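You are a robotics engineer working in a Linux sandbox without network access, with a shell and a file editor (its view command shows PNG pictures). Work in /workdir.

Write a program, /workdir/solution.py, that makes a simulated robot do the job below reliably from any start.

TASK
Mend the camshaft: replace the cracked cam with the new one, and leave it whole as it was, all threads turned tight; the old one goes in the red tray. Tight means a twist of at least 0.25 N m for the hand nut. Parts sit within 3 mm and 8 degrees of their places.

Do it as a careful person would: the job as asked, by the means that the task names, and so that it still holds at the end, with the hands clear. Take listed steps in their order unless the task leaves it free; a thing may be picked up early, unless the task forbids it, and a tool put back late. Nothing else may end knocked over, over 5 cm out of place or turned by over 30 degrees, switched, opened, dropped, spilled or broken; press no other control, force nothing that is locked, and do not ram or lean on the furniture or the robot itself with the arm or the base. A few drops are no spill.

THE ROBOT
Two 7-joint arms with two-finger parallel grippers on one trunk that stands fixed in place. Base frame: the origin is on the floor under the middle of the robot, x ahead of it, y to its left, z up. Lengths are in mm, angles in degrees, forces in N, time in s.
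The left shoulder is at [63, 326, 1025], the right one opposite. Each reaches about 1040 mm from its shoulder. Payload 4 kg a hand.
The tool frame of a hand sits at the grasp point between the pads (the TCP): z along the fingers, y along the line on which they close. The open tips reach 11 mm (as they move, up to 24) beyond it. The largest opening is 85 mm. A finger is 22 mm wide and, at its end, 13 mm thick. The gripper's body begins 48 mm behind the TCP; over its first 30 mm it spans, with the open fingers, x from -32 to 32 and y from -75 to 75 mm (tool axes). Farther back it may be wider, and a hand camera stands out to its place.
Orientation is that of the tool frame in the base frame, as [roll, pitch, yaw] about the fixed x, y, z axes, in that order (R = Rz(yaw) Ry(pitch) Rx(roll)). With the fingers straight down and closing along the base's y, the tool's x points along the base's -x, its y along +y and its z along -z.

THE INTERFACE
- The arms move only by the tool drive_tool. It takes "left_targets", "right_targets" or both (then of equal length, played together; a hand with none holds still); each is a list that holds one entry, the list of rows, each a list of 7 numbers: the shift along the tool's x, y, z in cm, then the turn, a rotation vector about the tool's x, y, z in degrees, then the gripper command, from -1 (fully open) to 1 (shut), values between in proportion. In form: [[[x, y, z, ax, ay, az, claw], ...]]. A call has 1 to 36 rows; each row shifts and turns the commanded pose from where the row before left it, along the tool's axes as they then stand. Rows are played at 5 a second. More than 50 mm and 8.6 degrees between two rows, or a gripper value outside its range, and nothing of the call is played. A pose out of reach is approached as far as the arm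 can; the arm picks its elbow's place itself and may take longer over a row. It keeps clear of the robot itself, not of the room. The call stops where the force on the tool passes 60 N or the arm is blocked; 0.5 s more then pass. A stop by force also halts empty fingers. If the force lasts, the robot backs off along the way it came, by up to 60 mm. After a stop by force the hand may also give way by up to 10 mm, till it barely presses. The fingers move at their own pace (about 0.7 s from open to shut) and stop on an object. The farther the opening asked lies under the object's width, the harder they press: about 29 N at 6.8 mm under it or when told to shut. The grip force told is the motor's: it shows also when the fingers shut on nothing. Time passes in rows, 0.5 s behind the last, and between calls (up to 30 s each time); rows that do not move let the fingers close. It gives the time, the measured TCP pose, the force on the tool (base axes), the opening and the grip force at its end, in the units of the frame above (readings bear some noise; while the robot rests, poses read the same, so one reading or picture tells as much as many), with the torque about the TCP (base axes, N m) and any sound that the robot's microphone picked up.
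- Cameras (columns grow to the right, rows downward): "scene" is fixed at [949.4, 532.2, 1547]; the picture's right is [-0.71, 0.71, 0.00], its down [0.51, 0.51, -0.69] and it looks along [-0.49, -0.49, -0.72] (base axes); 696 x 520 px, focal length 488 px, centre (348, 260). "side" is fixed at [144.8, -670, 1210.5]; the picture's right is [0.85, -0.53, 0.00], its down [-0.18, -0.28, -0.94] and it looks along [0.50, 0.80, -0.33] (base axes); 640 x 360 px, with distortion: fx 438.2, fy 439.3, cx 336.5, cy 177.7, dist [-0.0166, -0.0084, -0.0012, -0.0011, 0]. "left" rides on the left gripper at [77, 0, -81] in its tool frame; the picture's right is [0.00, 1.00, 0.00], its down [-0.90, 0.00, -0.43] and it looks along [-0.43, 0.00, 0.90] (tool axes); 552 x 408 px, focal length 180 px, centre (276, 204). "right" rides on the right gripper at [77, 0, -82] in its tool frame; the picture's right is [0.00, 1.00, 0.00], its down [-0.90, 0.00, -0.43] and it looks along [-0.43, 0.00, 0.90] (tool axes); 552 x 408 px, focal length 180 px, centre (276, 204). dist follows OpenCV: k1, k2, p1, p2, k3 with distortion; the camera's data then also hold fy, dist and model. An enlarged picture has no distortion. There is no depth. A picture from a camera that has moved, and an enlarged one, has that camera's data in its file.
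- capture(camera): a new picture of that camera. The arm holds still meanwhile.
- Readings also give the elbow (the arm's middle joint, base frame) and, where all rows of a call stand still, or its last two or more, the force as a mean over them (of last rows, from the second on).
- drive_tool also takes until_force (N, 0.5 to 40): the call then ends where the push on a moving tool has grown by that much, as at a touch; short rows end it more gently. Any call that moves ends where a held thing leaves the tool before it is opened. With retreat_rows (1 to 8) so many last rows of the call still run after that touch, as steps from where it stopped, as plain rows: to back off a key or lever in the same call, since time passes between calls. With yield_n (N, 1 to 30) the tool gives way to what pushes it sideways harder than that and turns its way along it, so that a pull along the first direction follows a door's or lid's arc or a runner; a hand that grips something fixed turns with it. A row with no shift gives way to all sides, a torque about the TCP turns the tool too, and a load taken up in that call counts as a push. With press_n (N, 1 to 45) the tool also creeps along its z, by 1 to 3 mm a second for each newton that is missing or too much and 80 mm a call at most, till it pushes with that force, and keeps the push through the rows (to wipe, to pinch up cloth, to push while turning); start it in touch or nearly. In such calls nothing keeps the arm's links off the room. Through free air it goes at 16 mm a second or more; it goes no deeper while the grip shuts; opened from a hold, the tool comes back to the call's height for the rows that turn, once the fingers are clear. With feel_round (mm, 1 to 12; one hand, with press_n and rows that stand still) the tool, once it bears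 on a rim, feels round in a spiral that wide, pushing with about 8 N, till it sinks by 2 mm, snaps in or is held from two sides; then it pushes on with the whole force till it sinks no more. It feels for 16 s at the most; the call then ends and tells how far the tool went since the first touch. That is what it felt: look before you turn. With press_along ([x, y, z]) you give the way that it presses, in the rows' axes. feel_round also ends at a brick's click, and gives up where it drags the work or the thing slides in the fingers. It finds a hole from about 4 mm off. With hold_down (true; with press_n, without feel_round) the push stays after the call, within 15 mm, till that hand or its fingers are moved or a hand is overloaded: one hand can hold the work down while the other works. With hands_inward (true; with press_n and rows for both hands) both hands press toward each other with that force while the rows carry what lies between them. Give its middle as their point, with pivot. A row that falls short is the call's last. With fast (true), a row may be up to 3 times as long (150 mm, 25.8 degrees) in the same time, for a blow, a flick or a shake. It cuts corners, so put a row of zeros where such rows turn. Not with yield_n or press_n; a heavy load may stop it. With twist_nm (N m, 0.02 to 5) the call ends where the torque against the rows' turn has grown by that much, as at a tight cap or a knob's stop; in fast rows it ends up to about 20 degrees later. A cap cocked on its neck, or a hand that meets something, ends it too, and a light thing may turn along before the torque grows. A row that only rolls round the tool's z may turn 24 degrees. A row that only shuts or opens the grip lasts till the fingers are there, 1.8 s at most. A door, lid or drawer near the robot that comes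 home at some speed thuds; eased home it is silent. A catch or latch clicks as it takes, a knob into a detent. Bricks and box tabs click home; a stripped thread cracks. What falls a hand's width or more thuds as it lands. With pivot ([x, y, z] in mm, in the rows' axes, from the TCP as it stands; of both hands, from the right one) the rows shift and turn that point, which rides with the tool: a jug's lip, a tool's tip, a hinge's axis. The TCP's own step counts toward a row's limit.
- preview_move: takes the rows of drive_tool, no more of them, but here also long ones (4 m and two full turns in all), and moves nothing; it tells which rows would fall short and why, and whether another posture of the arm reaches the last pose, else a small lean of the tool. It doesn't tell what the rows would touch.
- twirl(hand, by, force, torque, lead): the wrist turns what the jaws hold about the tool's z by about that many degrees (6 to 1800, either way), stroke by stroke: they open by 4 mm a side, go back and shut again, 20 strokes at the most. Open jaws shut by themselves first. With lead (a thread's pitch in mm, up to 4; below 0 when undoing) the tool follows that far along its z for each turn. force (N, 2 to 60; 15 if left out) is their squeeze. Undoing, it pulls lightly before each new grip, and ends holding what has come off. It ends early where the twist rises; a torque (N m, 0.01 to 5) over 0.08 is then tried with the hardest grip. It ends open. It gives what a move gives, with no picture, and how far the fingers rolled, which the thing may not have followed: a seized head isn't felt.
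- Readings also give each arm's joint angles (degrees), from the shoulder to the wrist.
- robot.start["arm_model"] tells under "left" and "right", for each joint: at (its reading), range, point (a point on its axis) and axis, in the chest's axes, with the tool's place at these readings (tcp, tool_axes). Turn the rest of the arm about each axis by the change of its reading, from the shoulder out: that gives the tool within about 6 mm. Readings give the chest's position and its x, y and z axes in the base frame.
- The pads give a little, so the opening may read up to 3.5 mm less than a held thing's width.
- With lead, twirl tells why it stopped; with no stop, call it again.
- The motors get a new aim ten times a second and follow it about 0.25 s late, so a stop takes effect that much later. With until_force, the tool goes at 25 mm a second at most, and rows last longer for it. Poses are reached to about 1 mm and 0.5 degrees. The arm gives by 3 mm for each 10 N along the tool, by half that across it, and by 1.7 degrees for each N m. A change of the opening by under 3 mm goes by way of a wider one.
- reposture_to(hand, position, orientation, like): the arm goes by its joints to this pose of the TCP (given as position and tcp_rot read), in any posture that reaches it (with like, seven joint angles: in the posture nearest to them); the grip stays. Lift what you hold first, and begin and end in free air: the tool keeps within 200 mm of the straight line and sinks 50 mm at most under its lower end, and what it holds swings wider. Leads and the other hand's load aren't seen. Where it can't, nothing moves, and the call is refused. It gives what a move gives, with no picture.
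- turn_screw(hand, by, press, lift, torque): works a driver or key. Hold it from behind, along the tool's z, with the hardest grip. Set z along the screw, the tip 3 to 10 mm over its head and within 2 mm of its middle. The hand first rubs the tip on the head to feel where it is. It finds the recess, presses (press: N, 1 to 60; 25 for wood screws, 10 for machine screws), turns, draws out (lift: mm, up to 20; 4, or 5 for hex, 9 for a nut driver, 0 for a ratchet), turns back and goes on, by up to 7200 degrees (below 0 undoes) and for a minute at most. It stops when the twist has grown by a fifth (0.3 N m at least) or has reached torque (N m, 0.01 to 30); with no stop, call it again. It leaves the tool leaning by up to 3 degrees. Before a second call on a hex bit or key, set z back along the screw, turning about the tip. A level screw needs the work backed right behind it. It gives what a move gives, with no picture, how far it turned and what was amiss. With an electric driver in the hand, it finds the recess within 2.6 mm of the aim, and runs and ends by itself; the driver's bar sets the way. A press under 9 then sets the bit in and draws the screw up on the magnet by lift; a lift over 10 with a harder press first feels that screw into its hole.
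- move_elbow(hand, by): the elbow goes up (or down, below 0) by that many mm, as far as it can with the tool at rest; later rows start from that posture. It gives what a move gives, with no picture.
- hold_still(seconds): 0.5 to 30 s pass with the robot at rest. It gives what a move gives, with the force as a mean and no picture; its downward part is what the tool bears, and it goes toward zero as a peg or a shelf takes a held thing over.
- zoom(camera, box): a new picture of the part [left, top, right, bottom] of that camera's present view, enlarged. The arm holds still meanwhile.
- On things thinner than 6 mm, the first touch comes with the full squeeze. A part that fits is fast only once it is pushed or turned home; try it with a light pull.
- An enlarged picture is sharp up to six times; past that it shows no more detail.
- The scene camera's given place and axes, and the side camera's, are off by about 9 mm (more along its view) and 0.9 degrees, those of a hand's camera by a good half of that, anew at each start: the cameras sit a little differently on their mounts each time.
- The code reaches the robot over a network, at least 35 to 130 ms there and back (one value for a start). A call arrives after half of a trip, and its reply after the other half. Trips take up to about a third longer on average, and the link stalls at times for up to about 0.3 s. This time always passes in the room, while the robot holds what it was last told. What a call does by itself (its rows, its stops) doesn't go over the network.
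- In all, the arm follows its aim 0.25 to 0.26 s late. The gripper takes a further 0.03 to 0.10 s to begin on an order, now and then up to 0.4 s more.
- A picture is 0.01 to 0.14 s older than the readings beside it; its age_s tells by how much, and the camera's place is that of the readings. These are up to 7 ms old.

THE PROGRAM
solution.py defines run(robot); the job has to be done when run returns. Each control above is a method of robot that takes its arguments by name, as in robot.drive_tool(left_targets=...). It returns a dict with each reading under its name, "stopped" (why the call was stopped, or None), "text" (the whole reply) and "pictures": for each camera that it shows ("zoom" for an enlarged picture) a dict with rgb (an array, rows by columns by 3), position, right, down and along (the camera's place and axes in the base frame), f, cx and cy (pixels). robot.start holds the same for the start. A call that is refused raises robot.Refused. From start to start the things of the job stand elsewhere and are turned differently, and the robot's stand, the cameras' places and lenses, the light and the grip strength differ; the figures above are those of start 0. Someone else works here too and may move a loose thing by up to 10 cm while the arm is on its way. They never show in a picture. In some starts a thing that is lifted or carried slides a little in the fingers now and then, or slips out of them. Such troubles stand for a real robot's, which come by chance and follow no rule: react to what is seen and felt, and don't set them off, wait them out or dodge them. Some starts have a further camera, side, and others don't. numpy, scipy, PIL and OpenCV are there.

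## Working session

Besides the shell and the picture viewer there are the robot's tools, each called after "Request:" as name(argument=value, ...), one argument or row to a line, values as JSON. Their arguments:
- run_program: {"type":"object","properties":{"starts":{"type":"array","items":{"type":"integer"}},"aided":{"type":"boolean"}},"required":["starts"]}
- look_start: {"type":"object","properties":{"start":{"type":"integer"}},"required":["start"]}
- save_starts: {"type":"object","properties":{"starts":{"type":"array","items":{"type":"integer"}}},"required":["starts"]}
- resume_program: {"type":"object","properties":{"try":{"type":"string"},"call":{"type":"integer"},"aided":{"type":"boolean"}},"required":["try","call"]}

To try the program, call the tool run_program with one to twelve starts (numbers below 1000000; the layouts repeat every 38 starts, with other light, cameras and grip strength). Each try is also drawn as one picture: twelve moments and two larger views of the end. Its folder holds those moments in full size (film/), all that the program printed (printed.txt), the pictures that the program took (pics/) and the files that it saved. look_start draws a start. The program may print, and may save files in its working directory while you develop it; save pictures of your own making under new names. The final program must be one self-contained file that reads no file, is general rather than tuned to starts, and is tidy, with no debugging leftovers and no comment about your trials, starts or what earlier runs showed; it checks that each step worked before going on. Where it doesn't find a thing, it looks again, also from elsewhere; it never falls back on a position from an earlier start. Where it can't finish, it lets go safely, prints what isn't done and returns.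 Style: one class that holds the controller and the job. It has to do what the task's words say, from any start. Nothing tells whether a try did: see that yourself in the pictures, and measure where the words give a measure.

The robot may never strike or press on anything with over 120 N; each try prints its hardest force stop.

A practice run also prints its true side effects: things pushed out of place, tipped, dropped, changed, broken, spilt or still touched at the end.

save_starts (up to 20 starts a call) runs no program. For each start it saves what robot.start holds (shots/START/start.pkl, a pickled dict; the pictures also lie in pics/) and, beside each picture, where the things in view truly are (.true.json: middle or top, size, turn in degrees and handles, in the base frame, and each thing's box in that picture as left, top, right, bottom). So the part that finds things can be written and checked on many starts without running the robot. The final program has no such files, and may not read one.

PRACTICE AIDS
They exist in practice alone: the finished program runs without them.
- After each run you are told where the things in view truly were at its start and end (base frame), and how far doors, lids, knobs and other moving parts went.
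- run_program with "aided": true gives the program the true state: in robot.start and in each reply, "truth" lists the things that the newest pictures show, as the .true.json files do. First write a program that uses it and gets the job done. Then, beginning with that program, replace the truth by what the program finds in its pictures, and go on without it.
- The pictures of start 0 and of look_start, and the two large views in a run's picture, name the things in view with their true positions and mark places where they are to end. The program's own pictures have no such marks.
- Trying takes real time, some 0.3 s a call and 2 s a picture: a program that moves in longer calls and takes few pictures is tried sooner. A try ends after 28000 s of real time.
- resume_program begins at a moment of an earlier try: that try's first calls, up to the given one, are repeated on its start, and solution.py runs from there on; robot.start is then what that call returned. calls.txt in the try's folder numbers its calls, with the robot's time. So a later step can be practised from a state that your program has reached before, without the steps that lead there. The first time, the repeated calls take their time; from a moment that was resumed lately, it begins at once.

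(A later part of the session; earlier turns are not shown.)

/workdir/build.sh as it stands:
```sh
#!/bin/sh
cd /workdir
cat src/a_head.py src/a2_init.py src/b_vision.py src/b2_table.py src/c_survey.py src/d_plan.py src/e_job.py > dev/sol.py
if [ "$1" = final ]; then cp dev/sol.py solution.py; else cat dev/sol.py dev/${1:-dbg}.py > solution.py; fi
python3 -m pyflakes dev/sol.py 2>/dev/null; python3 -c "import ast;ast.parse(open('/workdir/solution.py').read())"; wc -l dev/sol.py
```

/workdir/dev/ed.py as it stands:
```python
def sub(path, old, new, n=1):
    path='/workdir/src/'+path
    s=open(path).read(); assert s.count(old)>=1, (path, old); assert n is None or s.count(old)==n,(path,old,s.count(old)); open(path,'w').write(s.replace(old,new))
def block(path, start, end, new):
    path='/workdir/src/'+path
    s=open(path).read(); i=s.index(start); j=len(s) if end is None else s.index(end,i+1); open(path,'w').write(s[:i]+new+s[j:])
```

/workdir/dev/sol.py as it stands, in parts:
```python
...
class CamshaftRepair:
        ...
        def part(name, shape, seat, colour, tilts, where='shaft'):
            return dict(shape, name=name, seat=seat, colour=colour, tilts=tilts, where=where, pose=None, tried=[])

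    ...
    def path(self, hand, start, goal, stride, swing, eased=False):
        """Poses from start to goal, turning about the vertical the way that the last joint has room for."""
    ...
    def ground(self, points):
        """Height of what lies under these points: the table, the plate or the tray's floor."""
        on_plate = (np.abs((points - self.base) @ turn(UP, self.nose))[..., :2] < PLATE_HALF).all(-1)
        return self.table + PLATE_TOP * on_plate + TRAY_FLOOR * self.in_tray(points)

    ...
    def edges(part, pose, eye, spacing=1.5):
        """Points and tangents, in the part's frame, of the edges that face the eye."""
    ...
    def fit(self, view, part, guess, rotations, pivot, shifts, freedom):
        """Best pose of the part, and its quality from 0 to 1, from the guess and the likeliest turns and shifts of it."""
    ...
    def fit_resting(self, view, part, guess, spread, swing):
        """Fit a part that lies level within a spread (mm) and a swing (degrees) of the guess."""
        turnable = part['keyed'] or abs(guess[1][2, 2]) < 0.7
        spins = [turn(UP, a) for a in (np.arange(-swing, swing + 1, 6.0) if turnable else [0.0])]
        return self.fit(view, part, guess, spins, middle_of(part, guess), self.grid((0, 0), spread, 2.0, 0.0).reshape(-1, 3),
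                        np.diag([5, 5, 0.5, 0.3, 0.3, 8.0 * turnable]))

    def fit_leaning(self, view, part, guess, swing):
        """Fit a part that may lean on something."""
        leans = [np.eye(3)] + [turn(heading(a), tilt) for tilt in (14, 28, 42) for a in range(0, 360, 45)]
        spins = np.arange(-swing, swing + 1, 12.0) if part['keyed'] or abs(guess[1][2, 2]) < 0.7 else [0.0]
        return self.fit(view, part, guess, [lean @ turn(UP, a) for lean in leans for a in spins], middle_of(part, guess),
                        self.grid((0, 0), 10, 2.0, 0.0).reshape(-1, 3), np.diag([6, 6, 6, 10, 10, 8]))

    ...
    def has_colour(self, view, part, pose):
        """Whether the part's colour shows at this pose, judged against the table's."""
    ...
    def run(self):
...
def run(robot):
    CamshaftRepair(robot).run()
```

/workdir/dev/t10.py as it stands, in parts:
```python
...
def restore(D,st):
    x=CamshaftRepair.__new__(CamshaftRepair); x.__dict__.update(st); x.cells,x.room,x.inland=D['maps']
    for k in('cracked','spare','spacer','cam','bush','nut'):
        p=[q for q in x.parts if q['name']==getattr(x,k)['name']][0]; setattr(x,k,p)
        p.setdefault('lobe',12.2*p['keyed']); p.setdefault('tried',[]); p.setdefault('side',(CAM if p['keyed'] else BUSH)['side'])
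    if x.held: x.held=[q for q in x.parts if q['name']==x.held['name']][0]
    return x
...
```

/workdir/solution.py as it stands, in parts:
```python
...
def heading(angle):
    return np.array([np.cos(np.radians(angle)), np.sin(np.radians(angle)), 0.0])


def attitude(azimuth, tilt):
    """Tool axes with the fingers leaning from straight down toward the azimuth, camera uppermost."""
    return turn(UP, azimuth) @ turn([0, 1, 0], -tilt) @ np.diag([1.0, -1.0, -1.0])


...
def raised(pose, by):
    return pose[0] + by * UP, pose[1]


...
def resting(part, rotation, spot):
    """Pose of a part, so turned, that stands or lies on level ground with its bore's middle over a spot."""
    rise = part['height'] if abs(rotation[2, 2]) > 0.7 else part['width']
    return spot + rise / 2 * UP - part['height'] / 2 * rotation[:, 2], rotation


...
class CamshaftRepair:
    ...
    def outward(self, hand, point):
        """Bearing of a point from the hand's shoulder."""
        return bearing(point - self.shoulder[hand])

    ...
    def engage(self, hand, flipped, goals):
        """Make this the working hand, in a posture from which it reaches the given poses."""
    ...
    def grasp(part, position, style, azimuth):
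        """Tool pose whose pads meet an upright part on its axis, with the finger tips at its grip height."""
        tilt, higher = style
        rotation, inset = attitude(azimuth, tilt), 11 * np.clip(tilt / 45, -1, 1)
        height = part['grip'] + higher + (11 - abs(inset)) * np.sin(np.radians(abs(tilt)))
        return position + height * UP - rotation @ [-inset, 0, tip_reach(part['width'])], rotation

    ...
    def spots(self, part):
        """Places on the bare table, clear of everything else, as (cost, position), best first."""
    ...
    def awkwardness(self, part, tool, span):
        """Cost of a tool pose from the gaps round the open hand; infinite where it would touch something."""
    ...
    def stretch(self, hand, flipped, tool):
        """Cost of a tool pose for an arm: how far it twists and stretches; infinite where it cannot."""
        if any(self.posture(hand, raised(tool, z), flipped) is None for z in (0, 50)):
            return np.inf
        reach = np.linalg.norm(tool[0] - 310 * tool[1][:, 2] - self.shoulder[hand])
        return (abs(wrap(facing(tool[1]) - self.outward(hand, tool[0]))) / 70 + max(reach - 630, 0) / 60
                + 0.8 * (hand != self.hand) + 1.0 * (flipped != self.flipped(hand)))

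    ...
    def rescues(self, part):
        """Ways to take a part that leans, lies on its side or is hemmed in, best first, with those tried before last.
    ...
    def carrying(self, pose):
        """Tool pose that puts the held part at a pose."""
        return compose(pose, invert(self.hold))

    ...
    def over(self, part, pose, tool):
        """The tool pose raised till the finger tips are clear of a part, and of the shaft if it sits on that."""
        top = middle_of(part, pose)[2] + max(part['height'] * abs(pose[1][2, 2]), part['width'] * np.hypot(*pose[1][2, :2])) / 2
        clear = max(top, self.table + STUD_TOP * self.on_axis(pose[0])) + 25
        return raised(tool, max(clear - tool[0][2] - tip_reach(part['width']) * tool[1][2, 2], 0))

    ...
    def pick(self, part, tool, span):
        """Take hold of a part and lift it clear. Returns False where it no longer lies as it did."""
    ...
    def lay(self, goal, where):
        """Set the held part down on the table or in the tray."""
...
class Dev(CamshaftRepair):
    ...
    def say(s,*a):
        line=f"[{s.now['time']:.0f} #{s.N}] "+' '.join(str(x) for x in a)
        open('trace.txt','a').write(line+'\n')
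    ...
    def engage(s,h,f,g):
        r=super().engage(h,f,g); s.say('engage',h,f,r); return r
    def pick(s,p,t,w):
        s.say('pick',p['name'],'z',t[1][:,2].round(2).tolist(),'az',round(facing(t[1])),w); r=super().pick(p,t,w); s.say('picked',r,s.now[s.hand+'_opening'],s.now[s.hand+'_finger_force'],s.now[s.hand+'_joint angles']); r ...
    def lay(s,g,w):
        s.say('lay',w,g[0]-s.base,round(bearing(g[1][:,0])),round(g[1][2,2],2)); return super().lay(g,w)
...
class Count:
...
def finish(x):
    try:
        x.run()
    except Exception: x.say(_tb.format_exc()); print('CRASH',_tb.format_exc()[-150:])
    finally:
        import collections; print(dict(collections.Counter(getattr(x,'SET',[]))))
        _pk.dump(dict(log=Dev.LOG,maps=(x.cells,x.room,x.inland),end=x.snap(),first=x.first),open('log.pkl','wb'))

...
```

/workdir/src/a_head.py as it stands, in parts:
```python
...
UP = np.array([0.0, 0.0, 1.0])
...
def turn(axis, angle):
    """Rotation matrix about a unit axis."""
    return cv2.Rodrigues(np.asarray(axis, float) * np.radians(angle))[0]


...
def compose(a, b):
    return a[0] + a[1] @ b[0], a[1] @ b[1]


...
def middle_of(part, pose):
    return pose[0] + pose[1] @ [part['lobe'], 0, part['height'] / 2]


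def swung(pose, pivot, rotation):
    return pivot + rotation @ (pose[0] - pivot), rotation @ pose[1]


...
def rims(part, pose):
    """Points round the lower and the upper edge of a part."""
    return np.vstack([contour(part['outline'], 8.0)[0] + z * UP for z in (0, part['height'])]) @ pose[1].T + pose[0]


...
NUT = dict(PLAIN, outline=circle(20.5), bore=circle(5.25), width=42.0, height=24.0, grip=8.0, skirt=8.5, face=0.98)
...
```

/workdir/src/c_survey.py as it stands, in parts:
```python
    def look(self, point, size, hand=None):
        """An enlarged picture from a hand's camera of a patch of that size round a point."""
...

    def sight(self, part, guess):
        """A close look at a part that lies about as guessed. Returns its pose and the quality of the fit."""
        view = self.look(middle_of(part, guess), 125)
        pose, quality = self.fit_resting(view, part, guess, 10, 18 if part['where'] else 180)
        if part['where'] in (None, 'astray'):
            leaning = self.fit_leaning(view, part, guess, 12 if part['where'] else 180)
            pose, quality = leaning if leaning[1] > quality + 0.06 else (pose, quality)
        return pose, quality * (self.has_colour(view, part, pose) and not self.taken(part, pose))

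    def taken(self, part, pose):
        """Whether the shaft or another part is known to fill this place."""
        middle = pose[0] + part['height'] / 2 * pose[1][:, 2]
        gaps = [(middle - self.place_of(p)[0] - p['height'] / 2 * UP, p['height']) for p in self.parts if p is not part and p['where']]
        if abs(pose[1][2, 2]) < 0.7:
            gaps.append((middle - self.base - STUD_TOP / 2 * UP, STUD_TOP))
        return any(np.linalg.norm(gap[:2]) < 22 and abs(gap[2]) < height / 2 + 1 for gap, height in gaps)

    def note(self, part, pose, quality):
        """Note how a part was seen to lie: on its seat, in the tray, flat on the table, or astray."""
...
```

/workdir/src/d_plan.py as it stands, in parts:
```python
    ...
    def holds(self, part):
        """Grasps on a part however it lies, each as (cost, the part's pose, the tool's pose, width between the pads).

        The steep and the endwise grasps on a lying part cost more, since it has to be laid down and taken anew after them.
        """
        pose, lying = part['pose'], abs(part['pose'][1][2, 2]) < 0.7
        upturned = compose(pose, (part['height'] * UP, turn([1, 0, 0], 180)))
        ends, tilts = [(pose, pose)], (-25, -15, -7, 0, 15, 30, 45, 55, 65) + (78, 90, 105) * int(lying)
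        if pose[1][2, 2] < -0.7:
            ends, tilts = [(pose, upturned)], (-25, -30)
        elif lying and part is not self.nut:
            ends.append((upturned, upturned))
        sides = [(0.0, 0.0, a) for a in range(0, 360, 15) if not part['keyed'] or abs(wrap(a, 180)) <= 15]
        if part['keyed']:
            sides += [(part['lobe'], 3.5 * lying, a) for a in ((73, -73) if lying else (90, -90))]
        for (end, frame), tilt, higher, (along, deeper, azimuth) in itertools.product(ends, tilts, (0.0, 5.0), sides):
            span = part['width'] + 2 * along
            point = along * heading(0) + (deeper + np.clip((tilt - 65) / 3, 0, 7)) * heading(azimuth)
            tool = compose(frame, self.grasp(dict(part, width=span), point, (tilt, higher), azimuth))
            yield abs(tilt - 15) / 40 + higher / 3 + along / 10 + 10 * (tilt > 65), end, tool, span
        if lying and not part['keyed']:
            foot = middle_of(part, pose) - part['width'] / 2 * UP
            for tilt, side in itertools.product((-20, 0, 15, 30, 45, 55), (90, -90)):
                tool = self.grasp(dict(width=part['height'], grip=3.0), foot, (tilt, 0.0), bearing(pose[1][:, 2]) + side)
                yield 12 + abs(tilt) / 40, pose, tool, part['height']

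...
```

```bash
cd /workdir && grep -v "still\|engage\|slide to" runs/018_start41/trace.txt | cut -c1-170 | grep -n "hand nut" | head -3; python3 dev/show.py 018_start41:385,398,406,409,414,420,426,436; python3 - <<'E'
import pickle
L=pickle.load(open('/workdir/runs/018_start41/log.pkl','rb'))['log']
for e in L:
    if e[0]=='rest' and e[3]=='hand nut' and e[1] in(379,385,398,414,420): print(e[1],[t for t in e[5][1] or [] if t['name']=='hand nut'])
E
```

```text
109:[1122 #375] == transfer hand nut table -> shaft [ -36.  -144.5    0. ] -77
110:[1122 #376] pick hand nut z [0.0, 0.0, -1.0] az 113 42.0
111:[1130 #379] sight hand nut table q 0.0 [ -26.2 -140.1   -0. ] shift [ 9.8  4.4 -0. ] axis [0.0, 0.0, 1.0]
379 [{'name': 'hand nut', 'centre': [688.0, -156.0, 762.0], 'size': [42.0, 42.0, 24.0], 'yaw': -108.0, 'tilt': 180, 'foot_top_z': [750.0, 774.0]}]
385 [{'name': 'hand nut', 'centre': [688.0, -156.0, 762.0], 'size': [42.0, 42.0, 24.0], 'yaw': -108.0, 'tilt': 180, 'foot_top_z': [750.0, 774.0]}]
398 [{'name': 'hand nut', 'centre': [688.0, -156.0, 762.0], 'size': [42.0, 42.0, 24.0], 'yaw': -108.0, 'tilt': 180, 'foot_top_z': [750.0, 774.0]}]
414 [{'name': 'hand nut', 'centre': [635.0, 44.0, 752.0], 'size': [42.0, 42.0, 24.0], 'yaw': 166.0, 'tilt': 180, 'foot_top_z': [740.0, 764.0]}]
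420 [{'name': 'hand nut', 'centre': [635.0, 44.0, 752.0], 'size': [42.0, 42.0, 24.0], 'yaw': 166.0, 'tilt': 180, 'foot_top_z': [740.0, 764.0]}]
```

View /workdir/dev/m.png

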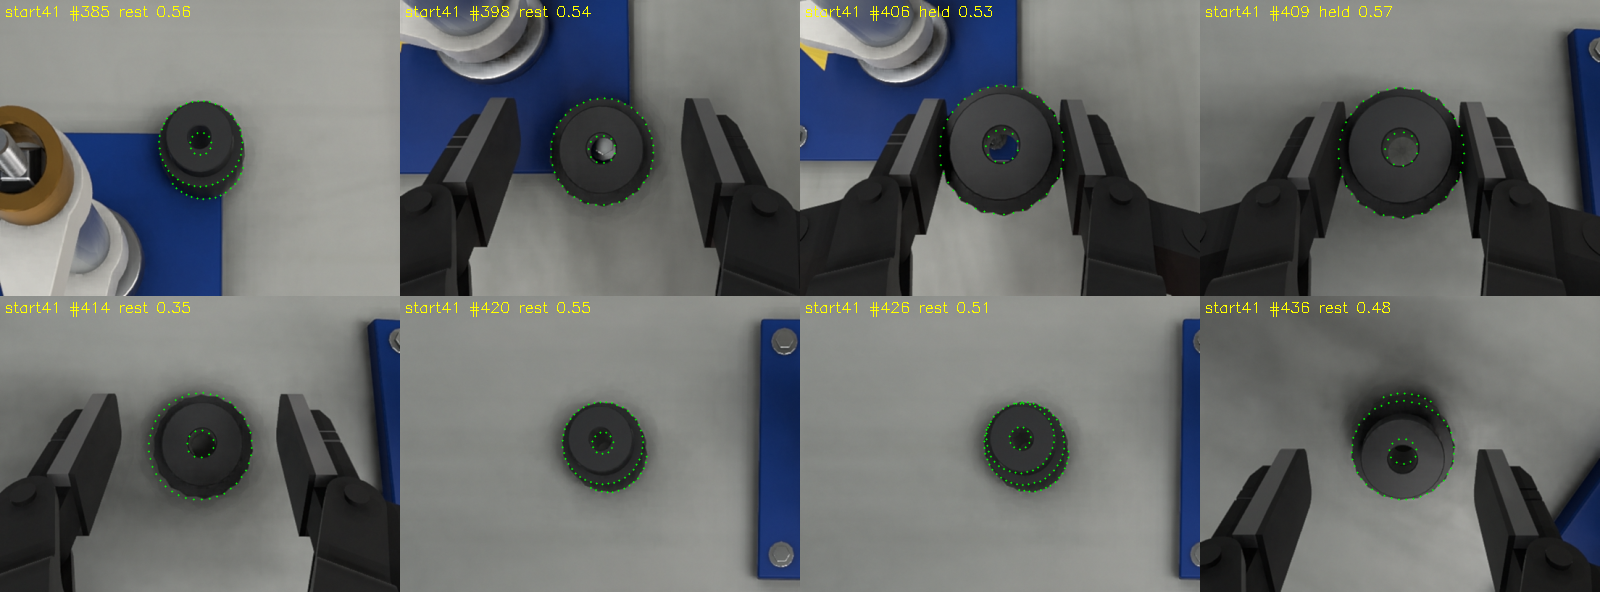

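```bash
cd /workdir && python3 - <<'E'
import sys; sys.path.insert(0,'dev')
from ed import *
sub('a_head.py','''def swung(''','''def upturned(part, pose):
    return compose(pose, (part['height'] * UP, turn([1, 0, 0], 180)))


def swung(''')
sub('d_plan.py','''        upturned = compose(pose, (part['height'] * UP, turn([1, 0, 0], 180)))
''','''        reverse = upturned(part, pose)
''')
sub('d_plan.py','[(pose, upturned)]','[(pose, reverse)]')
sub('d_plan.py','(upturned, upturned)','(reverse, reverse)')
block('c_survey.py','    def sight(self, part, guess):','    def taken','''    def sight(self, part, guess):
        """A close look at a part that lies about as guessed; the nut may be either way up. Returns its pose and the fit's quality."""
        view = self.look(middle_of(part, guess), 125)

        def rank(fit):
            points = rims(part, fit[0])
            return fit[1] - fit[2] - 0.03 * np.clip((self.ground(points) - points[:, 2]).max() - 2, 0, 5)

        fits = []
        for start in [guess, upturned(part, guess)][:1 + (part is self.nut)]:
            fits.append((*self.fit_resting(view, part, start, 10, 18 if part['where'] else 180), 0.0))
            if part['where'] in (None, 'astray'):
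                fits.append((*self.fit_leaning(view, part, start, 12 if part['where'] else 180), 0.06))
        pose, quality, _ = max(fits, key=rank)
        self.FITS = [(round(f[1], 2), round(rank(f), 2), round(f[0][1][2, 2], 2)) for f in fits]
        return pose, quality * (self.has_colour(view, part, pose) and not self.taken(part, pose))

''')
E
./build.sh; cat > dev/t20.py <<'E'
import sys,pickle,glob,time,collections; sys.path.insert(0,'/workdir/dev')
from t10 import *
from multiprocessing import Pool
def one(run):
    try: D=pickle.load(open(f'/workdir/runs/{run}/log.pkl','rb'))
    except Exception: return []
    L=D['log']; out=[]; x=restore(D,D['end']); seen=collections.Counter()
    if not hasattr(x,'tone'): return []
    for p in x.parts: p['where']=None
    for e in L:
        if e[0]!='rest' or e[3]!='hand nut' or not isinstance(e[5][1],list): continue
        T=[t for t in e[5][1] if t['name']=='hand nut' and np.linalg.norm(middle_of(NUT,e[4])-t['centre'])<15]
        if not T: continue
        t=T[0]; key=(tuple(t['centre']),e[5][0]); seen[key]+=1
        if seen[key]>2: continue
        x.look=lambda *a:e[2]; x.nut['where']=e[5][0]
        try: pose,q=x.sight(x.nut,e[4])
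        except KeyError: continue
        tilt=np.degrees(np.arccos(np.clip(pose[1][2,2],-1,1)))
        out.append(f"{'ok ' if abs(tilt-t['tilt'])<12 else 'BAD'} {run[1:]} #{e[1]} {e[5][0]} true {t['tilt']} fit {tilt:.0f} d {np.linalg.norm(middle_of(NUT,pose)-t['centre']):.1f} q {q:.2f} {[tuple(map(float,f)) for f in x.FITS]}")
    return out
if __name__=='__main__':
    runs=sorted(r.split('/')[-1] for a in sys.argv[1:] for r in glob.glob('/workdir/runs/'+a))
    for o in Pool(2).imap(one,runs):
        for l in o: print(l,flush=True)
E
OMP_NUM_THREADS=1 timeout 570 python3 dev/t20.py '018_*' '016_*' '012_*' > dev/t20.out; grep -c . dev/t20.out; grep -v "table true 0 fit 0" dev/t20.out | cut -c1-170; grep "table true 0 fit 0" dev/t20.out | awk '{print $12,$13,$16}' | tr -d '[](),' | awk '{printf "%s/%s ",$1,$3}'
```

```text
1461 dev/sol.py
82
ok  12_start15 #70 None true 0 fit 0 d 2.4 q 0.64 [(0.64, 0.64, 1.0), (0.65, 0.59, 1.0), (0.29, 0.29, -1.0), (0.36, 0.3, -1.0)]
ok  12_start16 #78 None true 0 fit 0 d 2.0 q 0.57 [(0.57, 0.57, 1.0), (0.58, 0.51, 1.0), (0.34, 0.34, -1.0), (0.38, 0.32, -1.0)]
ok  12_start2 #69 None true 0 fit 0 d 1.5 q 0.63 [(0.63, 0.63, 1.0), (0.63, 0.57, 1.0), (0.31, 0.31, -1.0), (0.37, 0.31, -1.0)]
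ok  12_start5 #66 None true 0 fit 1 d 2.3 q 0.68 [(0.6, 0.6, 1.0), (0.68, 0.62, 1.0), (0.33, 0.33, -1.0), (0.38, 0.32, -1.0)]
ok  12_start5 #94 None true 0 fit 1 d 2.5 q 0.70 [(0.61, 0.61, 1.0), (0.7, 0.64, 1.0), (0.34, 0.34, -1.0), (0.4, 0.34, -1.0)]
BAD 12_start5 #350 None true 180 fit 0 d 7.8 q 0.42 [(0.39, 0.39, -1.0), (0.46, 0.3, -1.0), (0.42, 0.42, 1.0), (0.45, 0.39, 1.0)]
BAD 12_start5 #351 None true 180 fit 48 d 15.6 q 0.49 [(0.36, 0.36, 0.0), (0.49, 0.43, 0.67), (0.36, 0.36, 0.0), (0.49, 0.43, 0.67)]
ok  12_start5 #582 table true 180 fit 180 d 0.2 q 0.51 [(0.35, 0.35, 1.0), (0.51, 0.51, -1.0)]
ok  12_start5 #599 table true 180 fit 180 d 0.4 q 0.52 [(0.34, 0.34, 1.0), (0.52, 0.52, -1.0)]
ok  12_start8 #367 None true 90 fit 86 d 3.0 q 0.52 [(0.36, 0.36, 0.0), (0.52, 0.46, 0.07), (0.44, 0.44, -0.0), (0.52, 0.45, 0.07)]
BAD 12_start8 #386 None true 90 fit 0 d 9.6 q 0.31 [(0.31, 0.31, 1.0), (0.32, 0.26, 0.99), (0.3, 0.3, -1.0), (0.31, 0.14, -0.95)]
ok  12_start8 #846 astray true 90 fit 90 d 1.7 q 0.58 [(0.58, 0.58, 0.0), (0.59, 0.53, -0.0), (0.37, 0.37, -0.0), (0.46, 0.4, 0.06)]
ok  12_start8 #904 None true 0 fit 0 d 0.6 q 0.58 [(0.58, 0.58, 1.0), (0.58, 0.52, 1.0), (0.32, 0.32, -1.0), (0.39, 0.33, -1.0)]
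ok  12_start9 #66 None true 0 fit 0 d 1.9 q 0.67 [(0.67, 0.67, 1.0), (0.68, 0.62, 1.0), (0.35, 0.35, -1.0), (0.38, 0.32, -1.0)]
ok  12_start9 #94 None true 0 fit 1 d 2.0 q 0.69 [(0.6, 0.6, 1.0), (0.69, 0.63, 1.0), (0.36, 0.36, -1.0), (0.4, 0.34, -1.0)]
ok  16_start40 #67 None true 0 fit 0 d 2.2 q 0.63 [(0.63, 0.63, 1.0), (0.65, 0.58, 1.0), (0.32, 0.32, -1.0), (0.39, 0.33, -1.0)]
BAD 16_start41 #69 None true 180 fit 0 d 3.5 q 0.42 [(0.38, 0.38, -1.0), (0.48, 0.38, -1.0), (0.42, 0.42, 1.0), (0.53, 0.36, 1.0)]
ok  16_start41 #80 astray true 180 fit 177 d 3.2 q 0.52 [(0.52, 0.49, -1.0), (0.53, 0.45, -1.0), (0.29, 0.26, 1.0), (0.49, 0.28, 0.77)]
ok  16_start41 #98 table true 90 fit 90 d 9.1 q 0.50 [(0.43, 0.43, 0.0), (0.5, 0.5, -0.0)]
ok  16_start41 #106 astray true 90 fit 90 d 0.8 q 0.62 [(0.62, 0.62, 0.0), (0.65, 0.59, -0.0), (0.4, 0.4, -0.0), (0.48, 0.42, 0.06)]
ok  16_start43 #65 None true 27 fit 27 d 1.8 q 0.69 [(0.37, 0.22, 1.0), (0.69, 0.58, 0.89), (0.26, 0.11, -1.0), (0.36, 0.3, -0.97)]
ok  16_start43 #69 astray true 27 fit 27 d 1.5 q 0.66 [(0.59, 0.55, 0.89), (0.66, 0.6, 0.89), (0.28, 0.23, -0.89), (0.42, 0.36, -0.95)]
BAD 16_start46 #71 None true 180 fit 0 d 3.6 q 0.54 [(0.42, 0.42, -1.0), (0.51, 0.45, -1.0), (0.54, 0.54, 1.0), (0.63, 0.5, 1.0)]
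ok  16_start46 #82 astray true 180 fit 177 d 3.3 q 0.58 [(0.48, 0.48, -1.0), (0.58, 0.52, -1.0), (0.33, 0.33, 1.0), (0.5, 0.29, 0.75)]
ok  16_start46 #98 table true 90 fit 90 d 7.7 q 0.55 [(0.45, 0.45, 0.0), (0.55, 0.55, 0.0)]
ok  16_start46 #106 astray true 90 fit 90 d 2.3 q 0.64 [(0.64, 0.64, 0.0), (0.68, 0.62, -0.0), (0.39, 0.39, -0.0), (0.49, 0.43, 0.05)]
ok  16_start46 #117 None true 0 fit 0 d 1.7 q 0.56 [(0.56, 0.56, 1.0), (0.6, 0.54, 1.0), (0.28, 0.28, -1.0), (0.37, 0.31, -1.0)]
BAD 16_start47 #331 None true 58 fit 14 d 8.7 q 0.38 [(0.28, 0.13, -1.0), (0.31, 0.1, -0.99), (0.31, 0.16, 1.0), (0.38, 0.17, 0.97)]
BAD 16_start47 #352 None true 58 fit 90 d 4.9 q 0.00 [(0.27, 0.27, -0.0), (0.31, 0.25, -0.0), (0.24, 0.24, 0.0), (0.27, 0.21, 0.01)]
ok  16_start47 #372 astray true 58 fit 58 d 2.1 q 0.58 [(0.43, 0.32, 0.53), (0.58, 0.48, 0.52), (0.3, 0.17, -0.53), (0.43, 0.37, -0.65)]
ok  16_start47 #388 table true 0 fit 1 d 2.4 q 0.50 [(0.5, 0.5, 1.0), (0.25, 0.25, -1.0)]
ok  16_start50 #75 None true 0 fit 0 d 1.0 q 0.69 [(0.69, 0.69, 1.0), (0.7, 0.64, 1.0), (0.36, 0.36, -1.0), (0.4, 0.34, -1.0)]
ok  16_start51 #71 None true 21 fit 21 d 1.8 q 0.65 [(0.31, 0.16, 1.0), (0.65, 0.55, 0.94), (0.26, 0.11, -1.0), (0.37, 0.31, -0.97)]
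ok  16_start51 #75 astray true 21 fit 21 d 3.8 q 0.63 [(0.36, 0.33, 0.94), (0.63, 0.57, 0.93), (0.24, 0.2, -0.94), (0.39, 0.33, -0.87)]
ok  16_start51 #95 None true 0 fit 0 d 3.3 q 0.64 [(0.64, 0.64, 1.0), (0.64, 0.58, 1.0), (0.37, 0.37, -1.0), (0.44, 0.38, -1.0)]
ok  16_start51 #287 None true 0 fit 0 d 3.1 q 0.64 [(0.64, 0.64, 1.0), (0.64, 0.58, 1.0), (0.34, 0.34, -1.0), (0.43, 0.37, -1.0)]
BAD 18_start41 #385 None true 180 fit 0 d 3.5 q 0.45 [(0.45, 0.45, 1.0), (0.56, 0.41, 1.0), (0.39, 0.39, -1.0), (0.49, 0.43, -1.0)]
BAD 18_start41 #388 None true 180 fit 90 d 6.7 q 0.29 [(0.29, 0.29, -0.0), (0.32, 0.15, 0.53), (0.29, 0.29, -0.0), (0.35, 0.14, 0.63)]
BAD 18_start41 #398 astray true 180 fit 1 d 7.5 q 0.54 [(0.54, 0.45, 1.0), (0.55, 0.39, 0.99), (0.35, 0.26, -1.0), (0.54, 0.33, -0.97)]
ok  18_start41 #414 table true 180 fit 180 d 1.1 q 0.43 [(0.35, 0.35, 1.0), (0.43, 0.43, -1.0)]
BAD 18_start41 #420 None true 180 fit 0 d 1.8 q 0.43 [(0.43, 0.43, 1.0), (0.55, 0.37, 1.0), (0.37, 0.37, -1.0), (0.51, 0.41, -1.0)]
BAD 18_start41 #422 None true 180 fit 90 d 11.2 q 0.31 [(0.31, 0.31, 0.0), (0.37, 0.22, 0.67), (0.3, 0.3, -0.0), (0.37, 0.22, 0.67)]
ok  18_start41 #436 astray true 180 fit 179 d 1.3 q 0.47 [(0.48, 0.35, 1.0), (0.51, 0.3, 1.0), (0.38, 0.26, -1.0), (0.47, 0.41, -1.0)]
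ok  18_start41 #450 table true 180 fit 180 d 0.9 q 0.42 [(0.32, 0.32, 1.0), (0.42, 0.42, -1.0)]
BAD 18_start41 #456 None true 180 fit 0 d 1.9 q 0.43 [(0.43, 0.43, 1.0), (0.53, 0.34, 1.0), (0.39, 0.39, -1.0), (0.52, 0.42, -1.0)]
BAD 18_start41 #458 None true 180 fit 90 d 8.9 q 0.28 [(0.27, 0.27, 0.0), (0.34, 0.23, 0.69), (0.28, 0.28, -0.0), (0.34, 0.23, 0.69)]
ok  18_start41 #471 astray true 180 fit 177 d 1.1 q 0.50 [(0.5, 0.37, 1.0), (0.58, 0.37, 1.0), (0.38, 0.25, -1.0), (0.5, 0.44, -1.0)]
BAD 18_start41 #491 None true 180 fit 0 d 1.7 q 0.42 [(0.42, 0.42, 1.0), (0.54, 0.33, 1.0), (0.38, 0.38, -1.0), (0.52, 0.42, -1.0)]
BAD 18_start41 #493 None true 180 fit 90 d 8.9 q 0.30 [(0.3, 0.3, 0.0), (0.36, 0.15, 0.62), (0.3, 0.3, -0.0), (0.36, 0.15, 0.62)]
ok  18_start41 #504 astray true 180 fit 174 d 2.6 q 0.51 [(0.51, 0.36, 1.0), (0.56, 0.35, 0.97), (0.4, 0.25, -1.0), (0.51, 0.41, -1.0)]
BAD 18_start41 #536 None true 180 fit 0 d 2.4 q 0.44 [(0.44, 0.44, 1.0), (0.53, 0.36, 1.0), (0.39, 0.39, -1.0), (0.52, 0.44, -1.0)]
BAD 18_start41 #538 None true 180 fit 90 d 9.1 q 0.29 [(0.28, 0.28, 0.0), (0.28, 0.22, 0.02), (0.29, 0.29, -0.0), (0.33, 0.27, -0.07)]
ok  18_start41 #551 astray true 180 fit 175 d 2.4 q 0.52 [(0.51, 0.39, 1.0), (0.59, 0.38, 1.0), (0.39, 0.28, -1.0), (0.52, 0.43, -1.0)]
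0.67/0.36 0.72/0.33 0.69/0.32 0.73/0.31 0.63/0.3 0.63/0.35 0.61/0.32 0.66/0.3 0.61/0.27 0.56/0.26 0.49/0.24 0.67/0.29 0.64/0.28 0.74/0.32 0.72/0.26 0.68/0.32 0.64/0.29 0.62/0.3 0.73/0.29 0.65/0.32 0.64/0.3 0.65/0.29 0.68/0.32 0.72/0.28 0.65/0.29 0.63/0.32 0.68/0.3 0.73/0.3 0.72/0.3 
```

```bash
cd /workdir && python3 - <<'E'
import sys; sys.path.insert(0,'dev')
from ed import *
block('c_survey.py','    def sight(self, part, guess):','    def taken','''    def sight(self, part, guess):
        """A close look at a part that lies about as guessed. Returns its pose and the quality of the fit.

        The nut may be either way up; its underside shows fainter edges. A pose that dips into the ground counts less.
        """
        view, fits, ranked = self.look(middle_of(part, guess), 125), [], []
        for start in [guess, upturned(part, guess)][:1 + (part is self.nut)]:
            fits.append((*self.fit_resting(view, part, start, 10, 18 if part['where'] else 180), 0.0))
            if part['where'] in (None, 'astray'):
                fits.append((*self.fit_leaning(view, part, start, 12 if part['where'] else 180), 0.06))
        for pose, quality, doubt in fits:
            points, quality = rims(part, pose), quality * (1.3 if part is self.nut and pose[1][2, 2] < -0.7 else 1.0)
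            dip = np.clip((self.ground(points) - points[:, 2]).max() - 2, 0, 5)
            ranked.append((quality - doubt - 0.03 * dip, pose, quality))
        _, pose, quality = max(ranked, key=lambda fit: fit[0])
        return pose, quality * (self.has_colour(view, part, pose) and not self.taken(part, pose))

''')
E
./build.sh; sed -i 's/ {\[tuple(map(float,f)) for f in x.FITS\]}//' dev/t20.py; OMP_NUM_THREADS=1 timeout 570 python3 dev/t20.py '018_*' '016_*' '012_*' > dev/t20.out; grep -c . dev/t20.out; grep "BAD\|true 180" dev/t20.out | cut -c1-170
```

```text
1461 dev/sol.py
82
ok  12_start5 #350 None true 180 fit 180 d 5.8 q 0.50
BAD 12_start5 #351 None true 180 fit 48 d 15.6 q 0.49
ok  12_start5 #582 table true 180 fit 180 d 0.2 q 0.66
ok  12_start5 #599 table true 180 fit 180 d 0.4 q 0.68
BAD 12_start8 #386 None true 90 fit 180 d 10.4 q 0.39
ok  16_start41 #69 None true 180 fit 177 d 3.3 q 0.62
ok  16_start41 #80 astray true 180 fit 177 d 3.2 q 0.67
ok  16_start46 #71 None true 180 fit 176 d 3.0 q 0.67
ok  16_start46 #82 astray true 180 fit 177 d 3.3 q 0.75
BAD 16_start47 #331 None true 58 fit 180 d 11.3 q 0.36
BAD 16_start47 #352 None true 58 fit 90 d 4.9 q 0.00
ok  18_start41 #385 None true 180 fit 177 d 4.0 q 0.64
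BAD 18_start41 #388 None true 180 fit 90 d 6.7 q 0.29
BAD 18_start41 #398 astray true 180 fit 167 d 11.4 q 0.71
ok  18_start41 #414 table true 180 fit 180 d 1.1 q 0.56
ok  18_start41 #420 None true 180 fit 176 d 3.0 q 0.67
BAD 18_start41 #422 None true 180 fit 90 d 11.2 q 0.31
ok  18_start41 #436 astray true 180 fit 179 d 1.3 q 0.61
ok  18_start41 #450 table true 180 fit 180 d 0.9 q 0.55
ok  18_start41 #456 None true 180 fit 175 d 2.6 q 0.67
BAD 18_start41 #458 None true 180 fit 90 d 8.9 q 0.28
ok  18_start41 #471 astray true 180 fit 177 d 1.1 q 0.65
ok  18_start41 #491 None true 180 fit 176 d 3.0 q 0.67
BAD 18_start41 #493 None true 180 fit 90 d 8.9 q 0.30
ok  18_start41 #504 astray true 180 fit 174 d 2.6 q 0.66
ok  18_start41 #536 None true 180 fit 176 d 2.4 q 0.68
BAD 18_start41 #538 None true 180 fit 90 d 9.1 q 0.29
ok  18_start41 #551 astray true 180 fit 175 d 2.4 q 0.68
```

```bash
cd /workdir && cat > dev/scn.py <<'E'

DROPS=3
class Scn(Dev):
    FORCE=None
    def holds(s,p):
        H=list(super().holds(p))
        if s.FORCE: return s.FORCE
        if abs(p['pose'][1][2,2])<0.7 and not p['keyed'] and p['name'] not in s.__dict__.setdefault('forced',[]):
            s.forced.append(p['name']); rng=np.random.default_rng(int(s.now['time']*10))
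            endwise=rng.random()<0.6
            K=[h for h in H if (h[3]==p['height'] if endwise else h[0]>10 and h[3]!=p['height'])]
            s.say('#### FORCE','endwise' if endwise else 'steep',len(K))
            return K+[(c+30,*r) for c,*r in H]
        return H
    def edge(s):
        p=s.spare; pose=p['pose']; rng=np.random.default_rng(int(s.now['time']*10))
        s.FORCE=[(0,pose,compose(pose,s.grasp(dict(p,width=66.4),12.2*heading(0)+3.5*heading(a),(t,0.),a)),66.4) for a in(73,-73) for t in (55,65)]
        W=s.rescues(p); s.FORCE=None
        for hand,f,pose,tool,span in W:
            if s.engage(hand,f,[s.over(p,pose,tool),tool]):
                p['where']='astray'
                if not s.pick(p,tool,span): return
                ax=s.hold[1][:,2]; tilt=np.degrees(np.arctan2(ax[0],-ax[2]))-90
                S=s.spots(p)
                for k in rng.permutation(len(S)*6):
                    spot=S[k//6][1]; goal=resting(p,attitude(s.outward(hand,spot)+(-130,-90,-40,40,90,130)[k%6],tilt)@s.hold[1],spot)
                    t=s.carrying(raised(goal,4.))
                    if s.awkwardness(p,t,span)+s.stretch(hand,False,t)<np.inf and s.engage(hand,False,[raised(t,25),t]):
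                        s.lay(goal,'table'); p.update(where=None,tried=[]); s.say('#### EDGE',spot-s.base); return
                return
        s.say('#### no edge grasp')
    def step(s):
        if s.inland is not None and s.spare['where']=='table' and not s.held and s.__dict__.setdefault('edges_made',0)<2:
            global DROPS
            s.edges_made+=1; keep,DROPS=DROPS,0
            try: return s.edge()
            finally: DROPS=keep
        return super().step()

def run(robot):
    finish(Scn(Count(robot)))
E
./build.sh; cat dev/scn.py >> solution.py
```

```text
1461 dev/sol.py
```

Request:
run_program(
  starts=[53,54,56,57,58,62],
  aided=true,
)

```text
start 53: the program ran to its end; ended at 1453 s after 404 calls; force stops 0; side effects: none; picture: runs/019_start53/film.png
truly, at the start (base frame, mm): cam middle [473.0, 131.0, 748.0], turned -28.0 degrees; spacer tube middle [535.0, 0.0, 816.0], turned -90.0 degrees; cam middle [523.0, 0.0, 854.0], turned -90.0 degrees; bearing bush middle [535.0, 0.0, 870.0], turned -90.0 degrees; hand nut middle [535.0, 0.0, 890.0], turned -90.0 degrees; cracked cam middle [523.0, 0.0, 778.0], turned -90.0 degrees; worn tray top [561.0, -163.0, 744.0], turned -92.0 degrees; red tray middle [561.0, -163.0, 757.0], turned -92.0 degrees; camshaft leaflet middle [791.0, 136.0, 873.0], turned -90.0 degrees
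truly, at the end (base frame, mm): cam middle [523.0, 0.0, 778.0], turned -90.0 degrees; spacer tube middle [536.0, 0.0, 816.0], turned -110.0 degrees; cam middle [523.0, 0.0, 854.0], turned -90.0 degrees; bearing bush middle [536.0, 0.0, 870.0], turned -89.0 degrees; hand nut middle [535.0, 0.0, 890.0], turned 66.0 degrees; cracked cam middle [561.0, -169.0, 752.0], turned -42.0 degrees; worn tray top [561.0, -163.0, 744.0], turned -92.0 degrees
Done: the new cam is in, the hand nut is tight and the cracked cam lies in the tray.
{'the new cam slipped out of the fingers': 1, 'the spacer tube slipped out of the finge': 1, 'the cracked cam slipped out of the finge': 1}

start 54: the program ran to its end; ended at 1736 s after 545 calls; force stops 0; side effects: none; picture: runs/019_start54/film.png
truly, at the start (base frame, mm): cam middle [572.0, 121.0, 748.0], turned -172.0 degrees; spacer tube middle [485.0, -50.0, 816.0], turned -90.0 degrees; cam middle [473.0, -50.0, 854.0], turned -90.0 degrees; bearing bush middle [485.0, -50.0, 870.0], turned -90.0 degrees; hand nut middle [485.0, -50.0, 890.0], turned -90.0 degrees; cracked cam middle [473.0, -50.0, 778.0], turned -90.0 degrees; worn tray top [563.0, -351.0, 744.0], turned -54.0 degrees; red tray middle [563.0, -351.0, 757.0], turned -54.0 degrees
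truly, at the end (base frame, mm): cam middle [472.0, -50.0, 778.0], turned 91.0 degrees; spacer tube middle [485.0, -51.0, 816.0], turned -126.0 degrees; cam middle [473.0, -50.0, 854.0], turned -90.0 degrees; bearing bush middle [485.0, -50.0, 870.0], turned -175.0 degrees; hand nut middle [485.0, -50.0, 890.0], turned 86.0 degrees; cracked cam middle [549.0, -351.0, 752.0], turned -89.0 degrees; worn tray top [563.0, -351.0, 744.0], turned -54.0 degrees; red tray middle [563.0, -351.0, 757.0], turned -54.0 degrees
Done: the new cam is in, the hand nut is tight and the cracked cam lies in the tray.
{'the new cam slipped out of the fingers': 2, 'the bearing bush slipped out of the fing': 3, 'the spacer tube slipped out of the finge': 1}

start 56: the program ran to its end; ended at 2341 s after 709 calls; force stops 0; side effects: none; picture: runs/019_start56/film.png
truly, at the start (base frame, mm): cam middle [539.0, 145.0, 748.0], turned 81.0 degrees; spacer tube middle [585.0, -50.0, 816.0], turned -90.0 degrees; cam middle [573.0, -50.0, 854.0], turned -90.0 degrees; bearing bush middle [585.0, -50.0, 870.0], turned -90.0 degrees; hand nut middle [585.0, -50.0, 890.0], turned -90.0 degrees; cracked cam middle [573.0, -50.0, 778.0], turned -90.0 degrees; worn tray top [678.0, -255.0, 744.0], turned -113.0 degrees; red tray middle [678.0, -255.0, 757.0], turned -113.0 degrees
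truly, at the end (base frame, mm): cam middle [573.0, -49.0, 778.0], turned -90.0 degrees; spacer tube middle [585.0, -49.0, 816.0], turned -88.0 degrees; cam middle [573.0, -50.0, 854.0], turned -90.0 degrees; bearing bush middle [585.0, -50.0, 870.0], turned -89.0 degrees; hand nut middle [562.0, -195.0, 752.0], turned 65.0 degrees; cracked cam middle [665.0, -255.0, 752.0], turned -80.0 degrees; worn tray top [678.0, -255.0, 744.0], turned -113.0 degrees
Not done: the hand nut is not on the shaft.
Not done: the hand nut is not tight.
{'the hand nut slipped out of the fingers': 1}

start 57: the program ran to its end; ended at 1733 s after 512 calls; force stops 0; side effects: none; picture: runs/019_start57/film.png
truly, at the start (base frame, mm): cam middle [586.0, 269.0, 748.0], turned -158.0 degrees; spacer tube middle [635.0, 0.0, 816.0], turned -90.0 degrees; cam middle [623.0, 0.0, 854.0], turned -90.0 degrees; bearing bush middle [635.0, 0.0, 870.0], turned -90.0 degrees; hand nut middle [635.0, 0.0, 890.0], turned -90.0 degrees; cracked cam middle [623.0, 0.0, 778.0], turned -90.0 degrees; worn tray top [650.0, -269.0, 744.0], turned -94.0 degrees; red tray middle [650.0, -269.0, 757.0], turned -94.0 degrees
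truly, at the end (base frame, mm): cam middle [623.0, 0.0, 778.0], turned 90.0 degrees; spacer tube middle [634.0, 0.0, 816.0], turned -89.0 degrees; cam middle [623.0, 0.0, 854.0], turned -90.0 degrees; bearing bush middle [635.0, 1.0, 870.0], turned 103.0 degrees; hand nut middle [635.0, 0.0, 890.0], turned -29.0 degrees; cracked cam middle [663.0, -270.0, 752.0], turned 100.0 degrees; worn tray top [650.0, -269.0, 744.0], turned -94.0 degrees
Done: the new cam is in, the hand nut is tight and the cracked cam lies in the tray.
{'the new cam slipped out of the fingers': 1, 'the hand nut slipped out of the fingers': 1, 'the left hand fell short of its aim': 1, 'the cracked cam slipped out of the finge': 1}

start 58: the program ran to its end; ended at 1254 s after 369 calls; force stops 0; side effects: none; picture: runs/019_start58/film.png
truly, at the start (base frame, mm): cam middle [519.0, -148.0, 748.0], turned 20.0 degrees; spacer tube middle [585.0, -50.0, 816.0], turned -90.0 degrees; cam middle [573.0, -50.0, 854.0], turned -90.0 degrees; bearing bush middle [585.0, -50.0, 870.0], turned -90.0 degrees; hand nut middle [585.0, -50.0, 890.0], turned -90.0 degrees; cracked cam middle [573.0, -50.0, 778.0], turned -90.0 degrees; worn tray top [624.0, -305.0, 744.0], turned -56.0 degrees
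truly, at the end (base frame, mm): cam middle [573.0, -50.0, 778.0], turned -90.0 degrees; spacer tube middle [585.0, -50.0, 816.0], turned -23.0 degrees; cam middle [573.0, -50.0, 854.0], turned -90.0 degrees; bearing bush middle [585.0, -50.0, 870.0], turned 89.0 degrees; hand nut middle [585.0, -50.0, 890.0], turned 52.0 degrees; cracked cam middle [612.0, -308.0, 752.0], turned 80.0 degrees; worn tray top [624.0, -307.0, 744.0], turned -57.0 degrees
Done: the new cam is in, the hand nut is tight and the cracked cam lies in the tray.
{'the spacer tube slipped out of the finge': 1, 'the cracked cam slipped out of the finge': 1, 'neither hand can take the cracked cam to': 1, 'the bearing bush slipped out of the fing': 1}

start 62: the program ran to its end; ended at 1435 s after 423 calls; force stops 0; side effects: none; picture: runs/019_start62/film.png
truly, at the start (base frame, mm): cam middle [566.0, 189.0, 748.0], turned 79.0 degrees; spacer tube middle [585.0, -50.0, 816.0], turned -90.0 degrees; cam middle [573.0, -50.0, 854.0], turned -90.0 degrees; bearing bush middle [585.0, -50.0, 870.0], turned -90.0 degrees; hand nut middle [585.0, -50.0, 890.0], turned -90.0 degrees; cracked cam middle [573.0, -50.0, 778.0], turned -90.0 degrees; worn tray top [528.0, -246.0, 744.0], turned -81.0 degrees; red tray middle [528.0, -246.0, 757.0], turned -81.0 degrees
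truly, at the end (base frame, mm): cam middle [573.0, -50.0, 778.0], turned 90.0 degrees; spacer tube middle [584.0, -50.0, 816.0], turned -77.0 degrees; cam middle [572.0, -50.0, 854.0], turned 90.0 degrees; bearing bush middle [585.0, -49.0, 870.0], turned 1.0 degrees; hand nut middle [585.0, -50.0, 890.0], turned 61.0 degrees; cracked cam middle [516.0, -250.0, 752.0], turned -70.0 degrees; worn tray top [528.0, -246.0, 744.0], turned -81.0 degrees
Done: the new cam is in, the hand nut is tight and the cracked cam lies in the tray.
{'the new cam slipped out of the fingers': 1, 'the bearing bush slipped out of the fing': 1, 'the upper cam slipped out of the fingers': 1, 'the spacer tube slipped out of the finge': 1}
```

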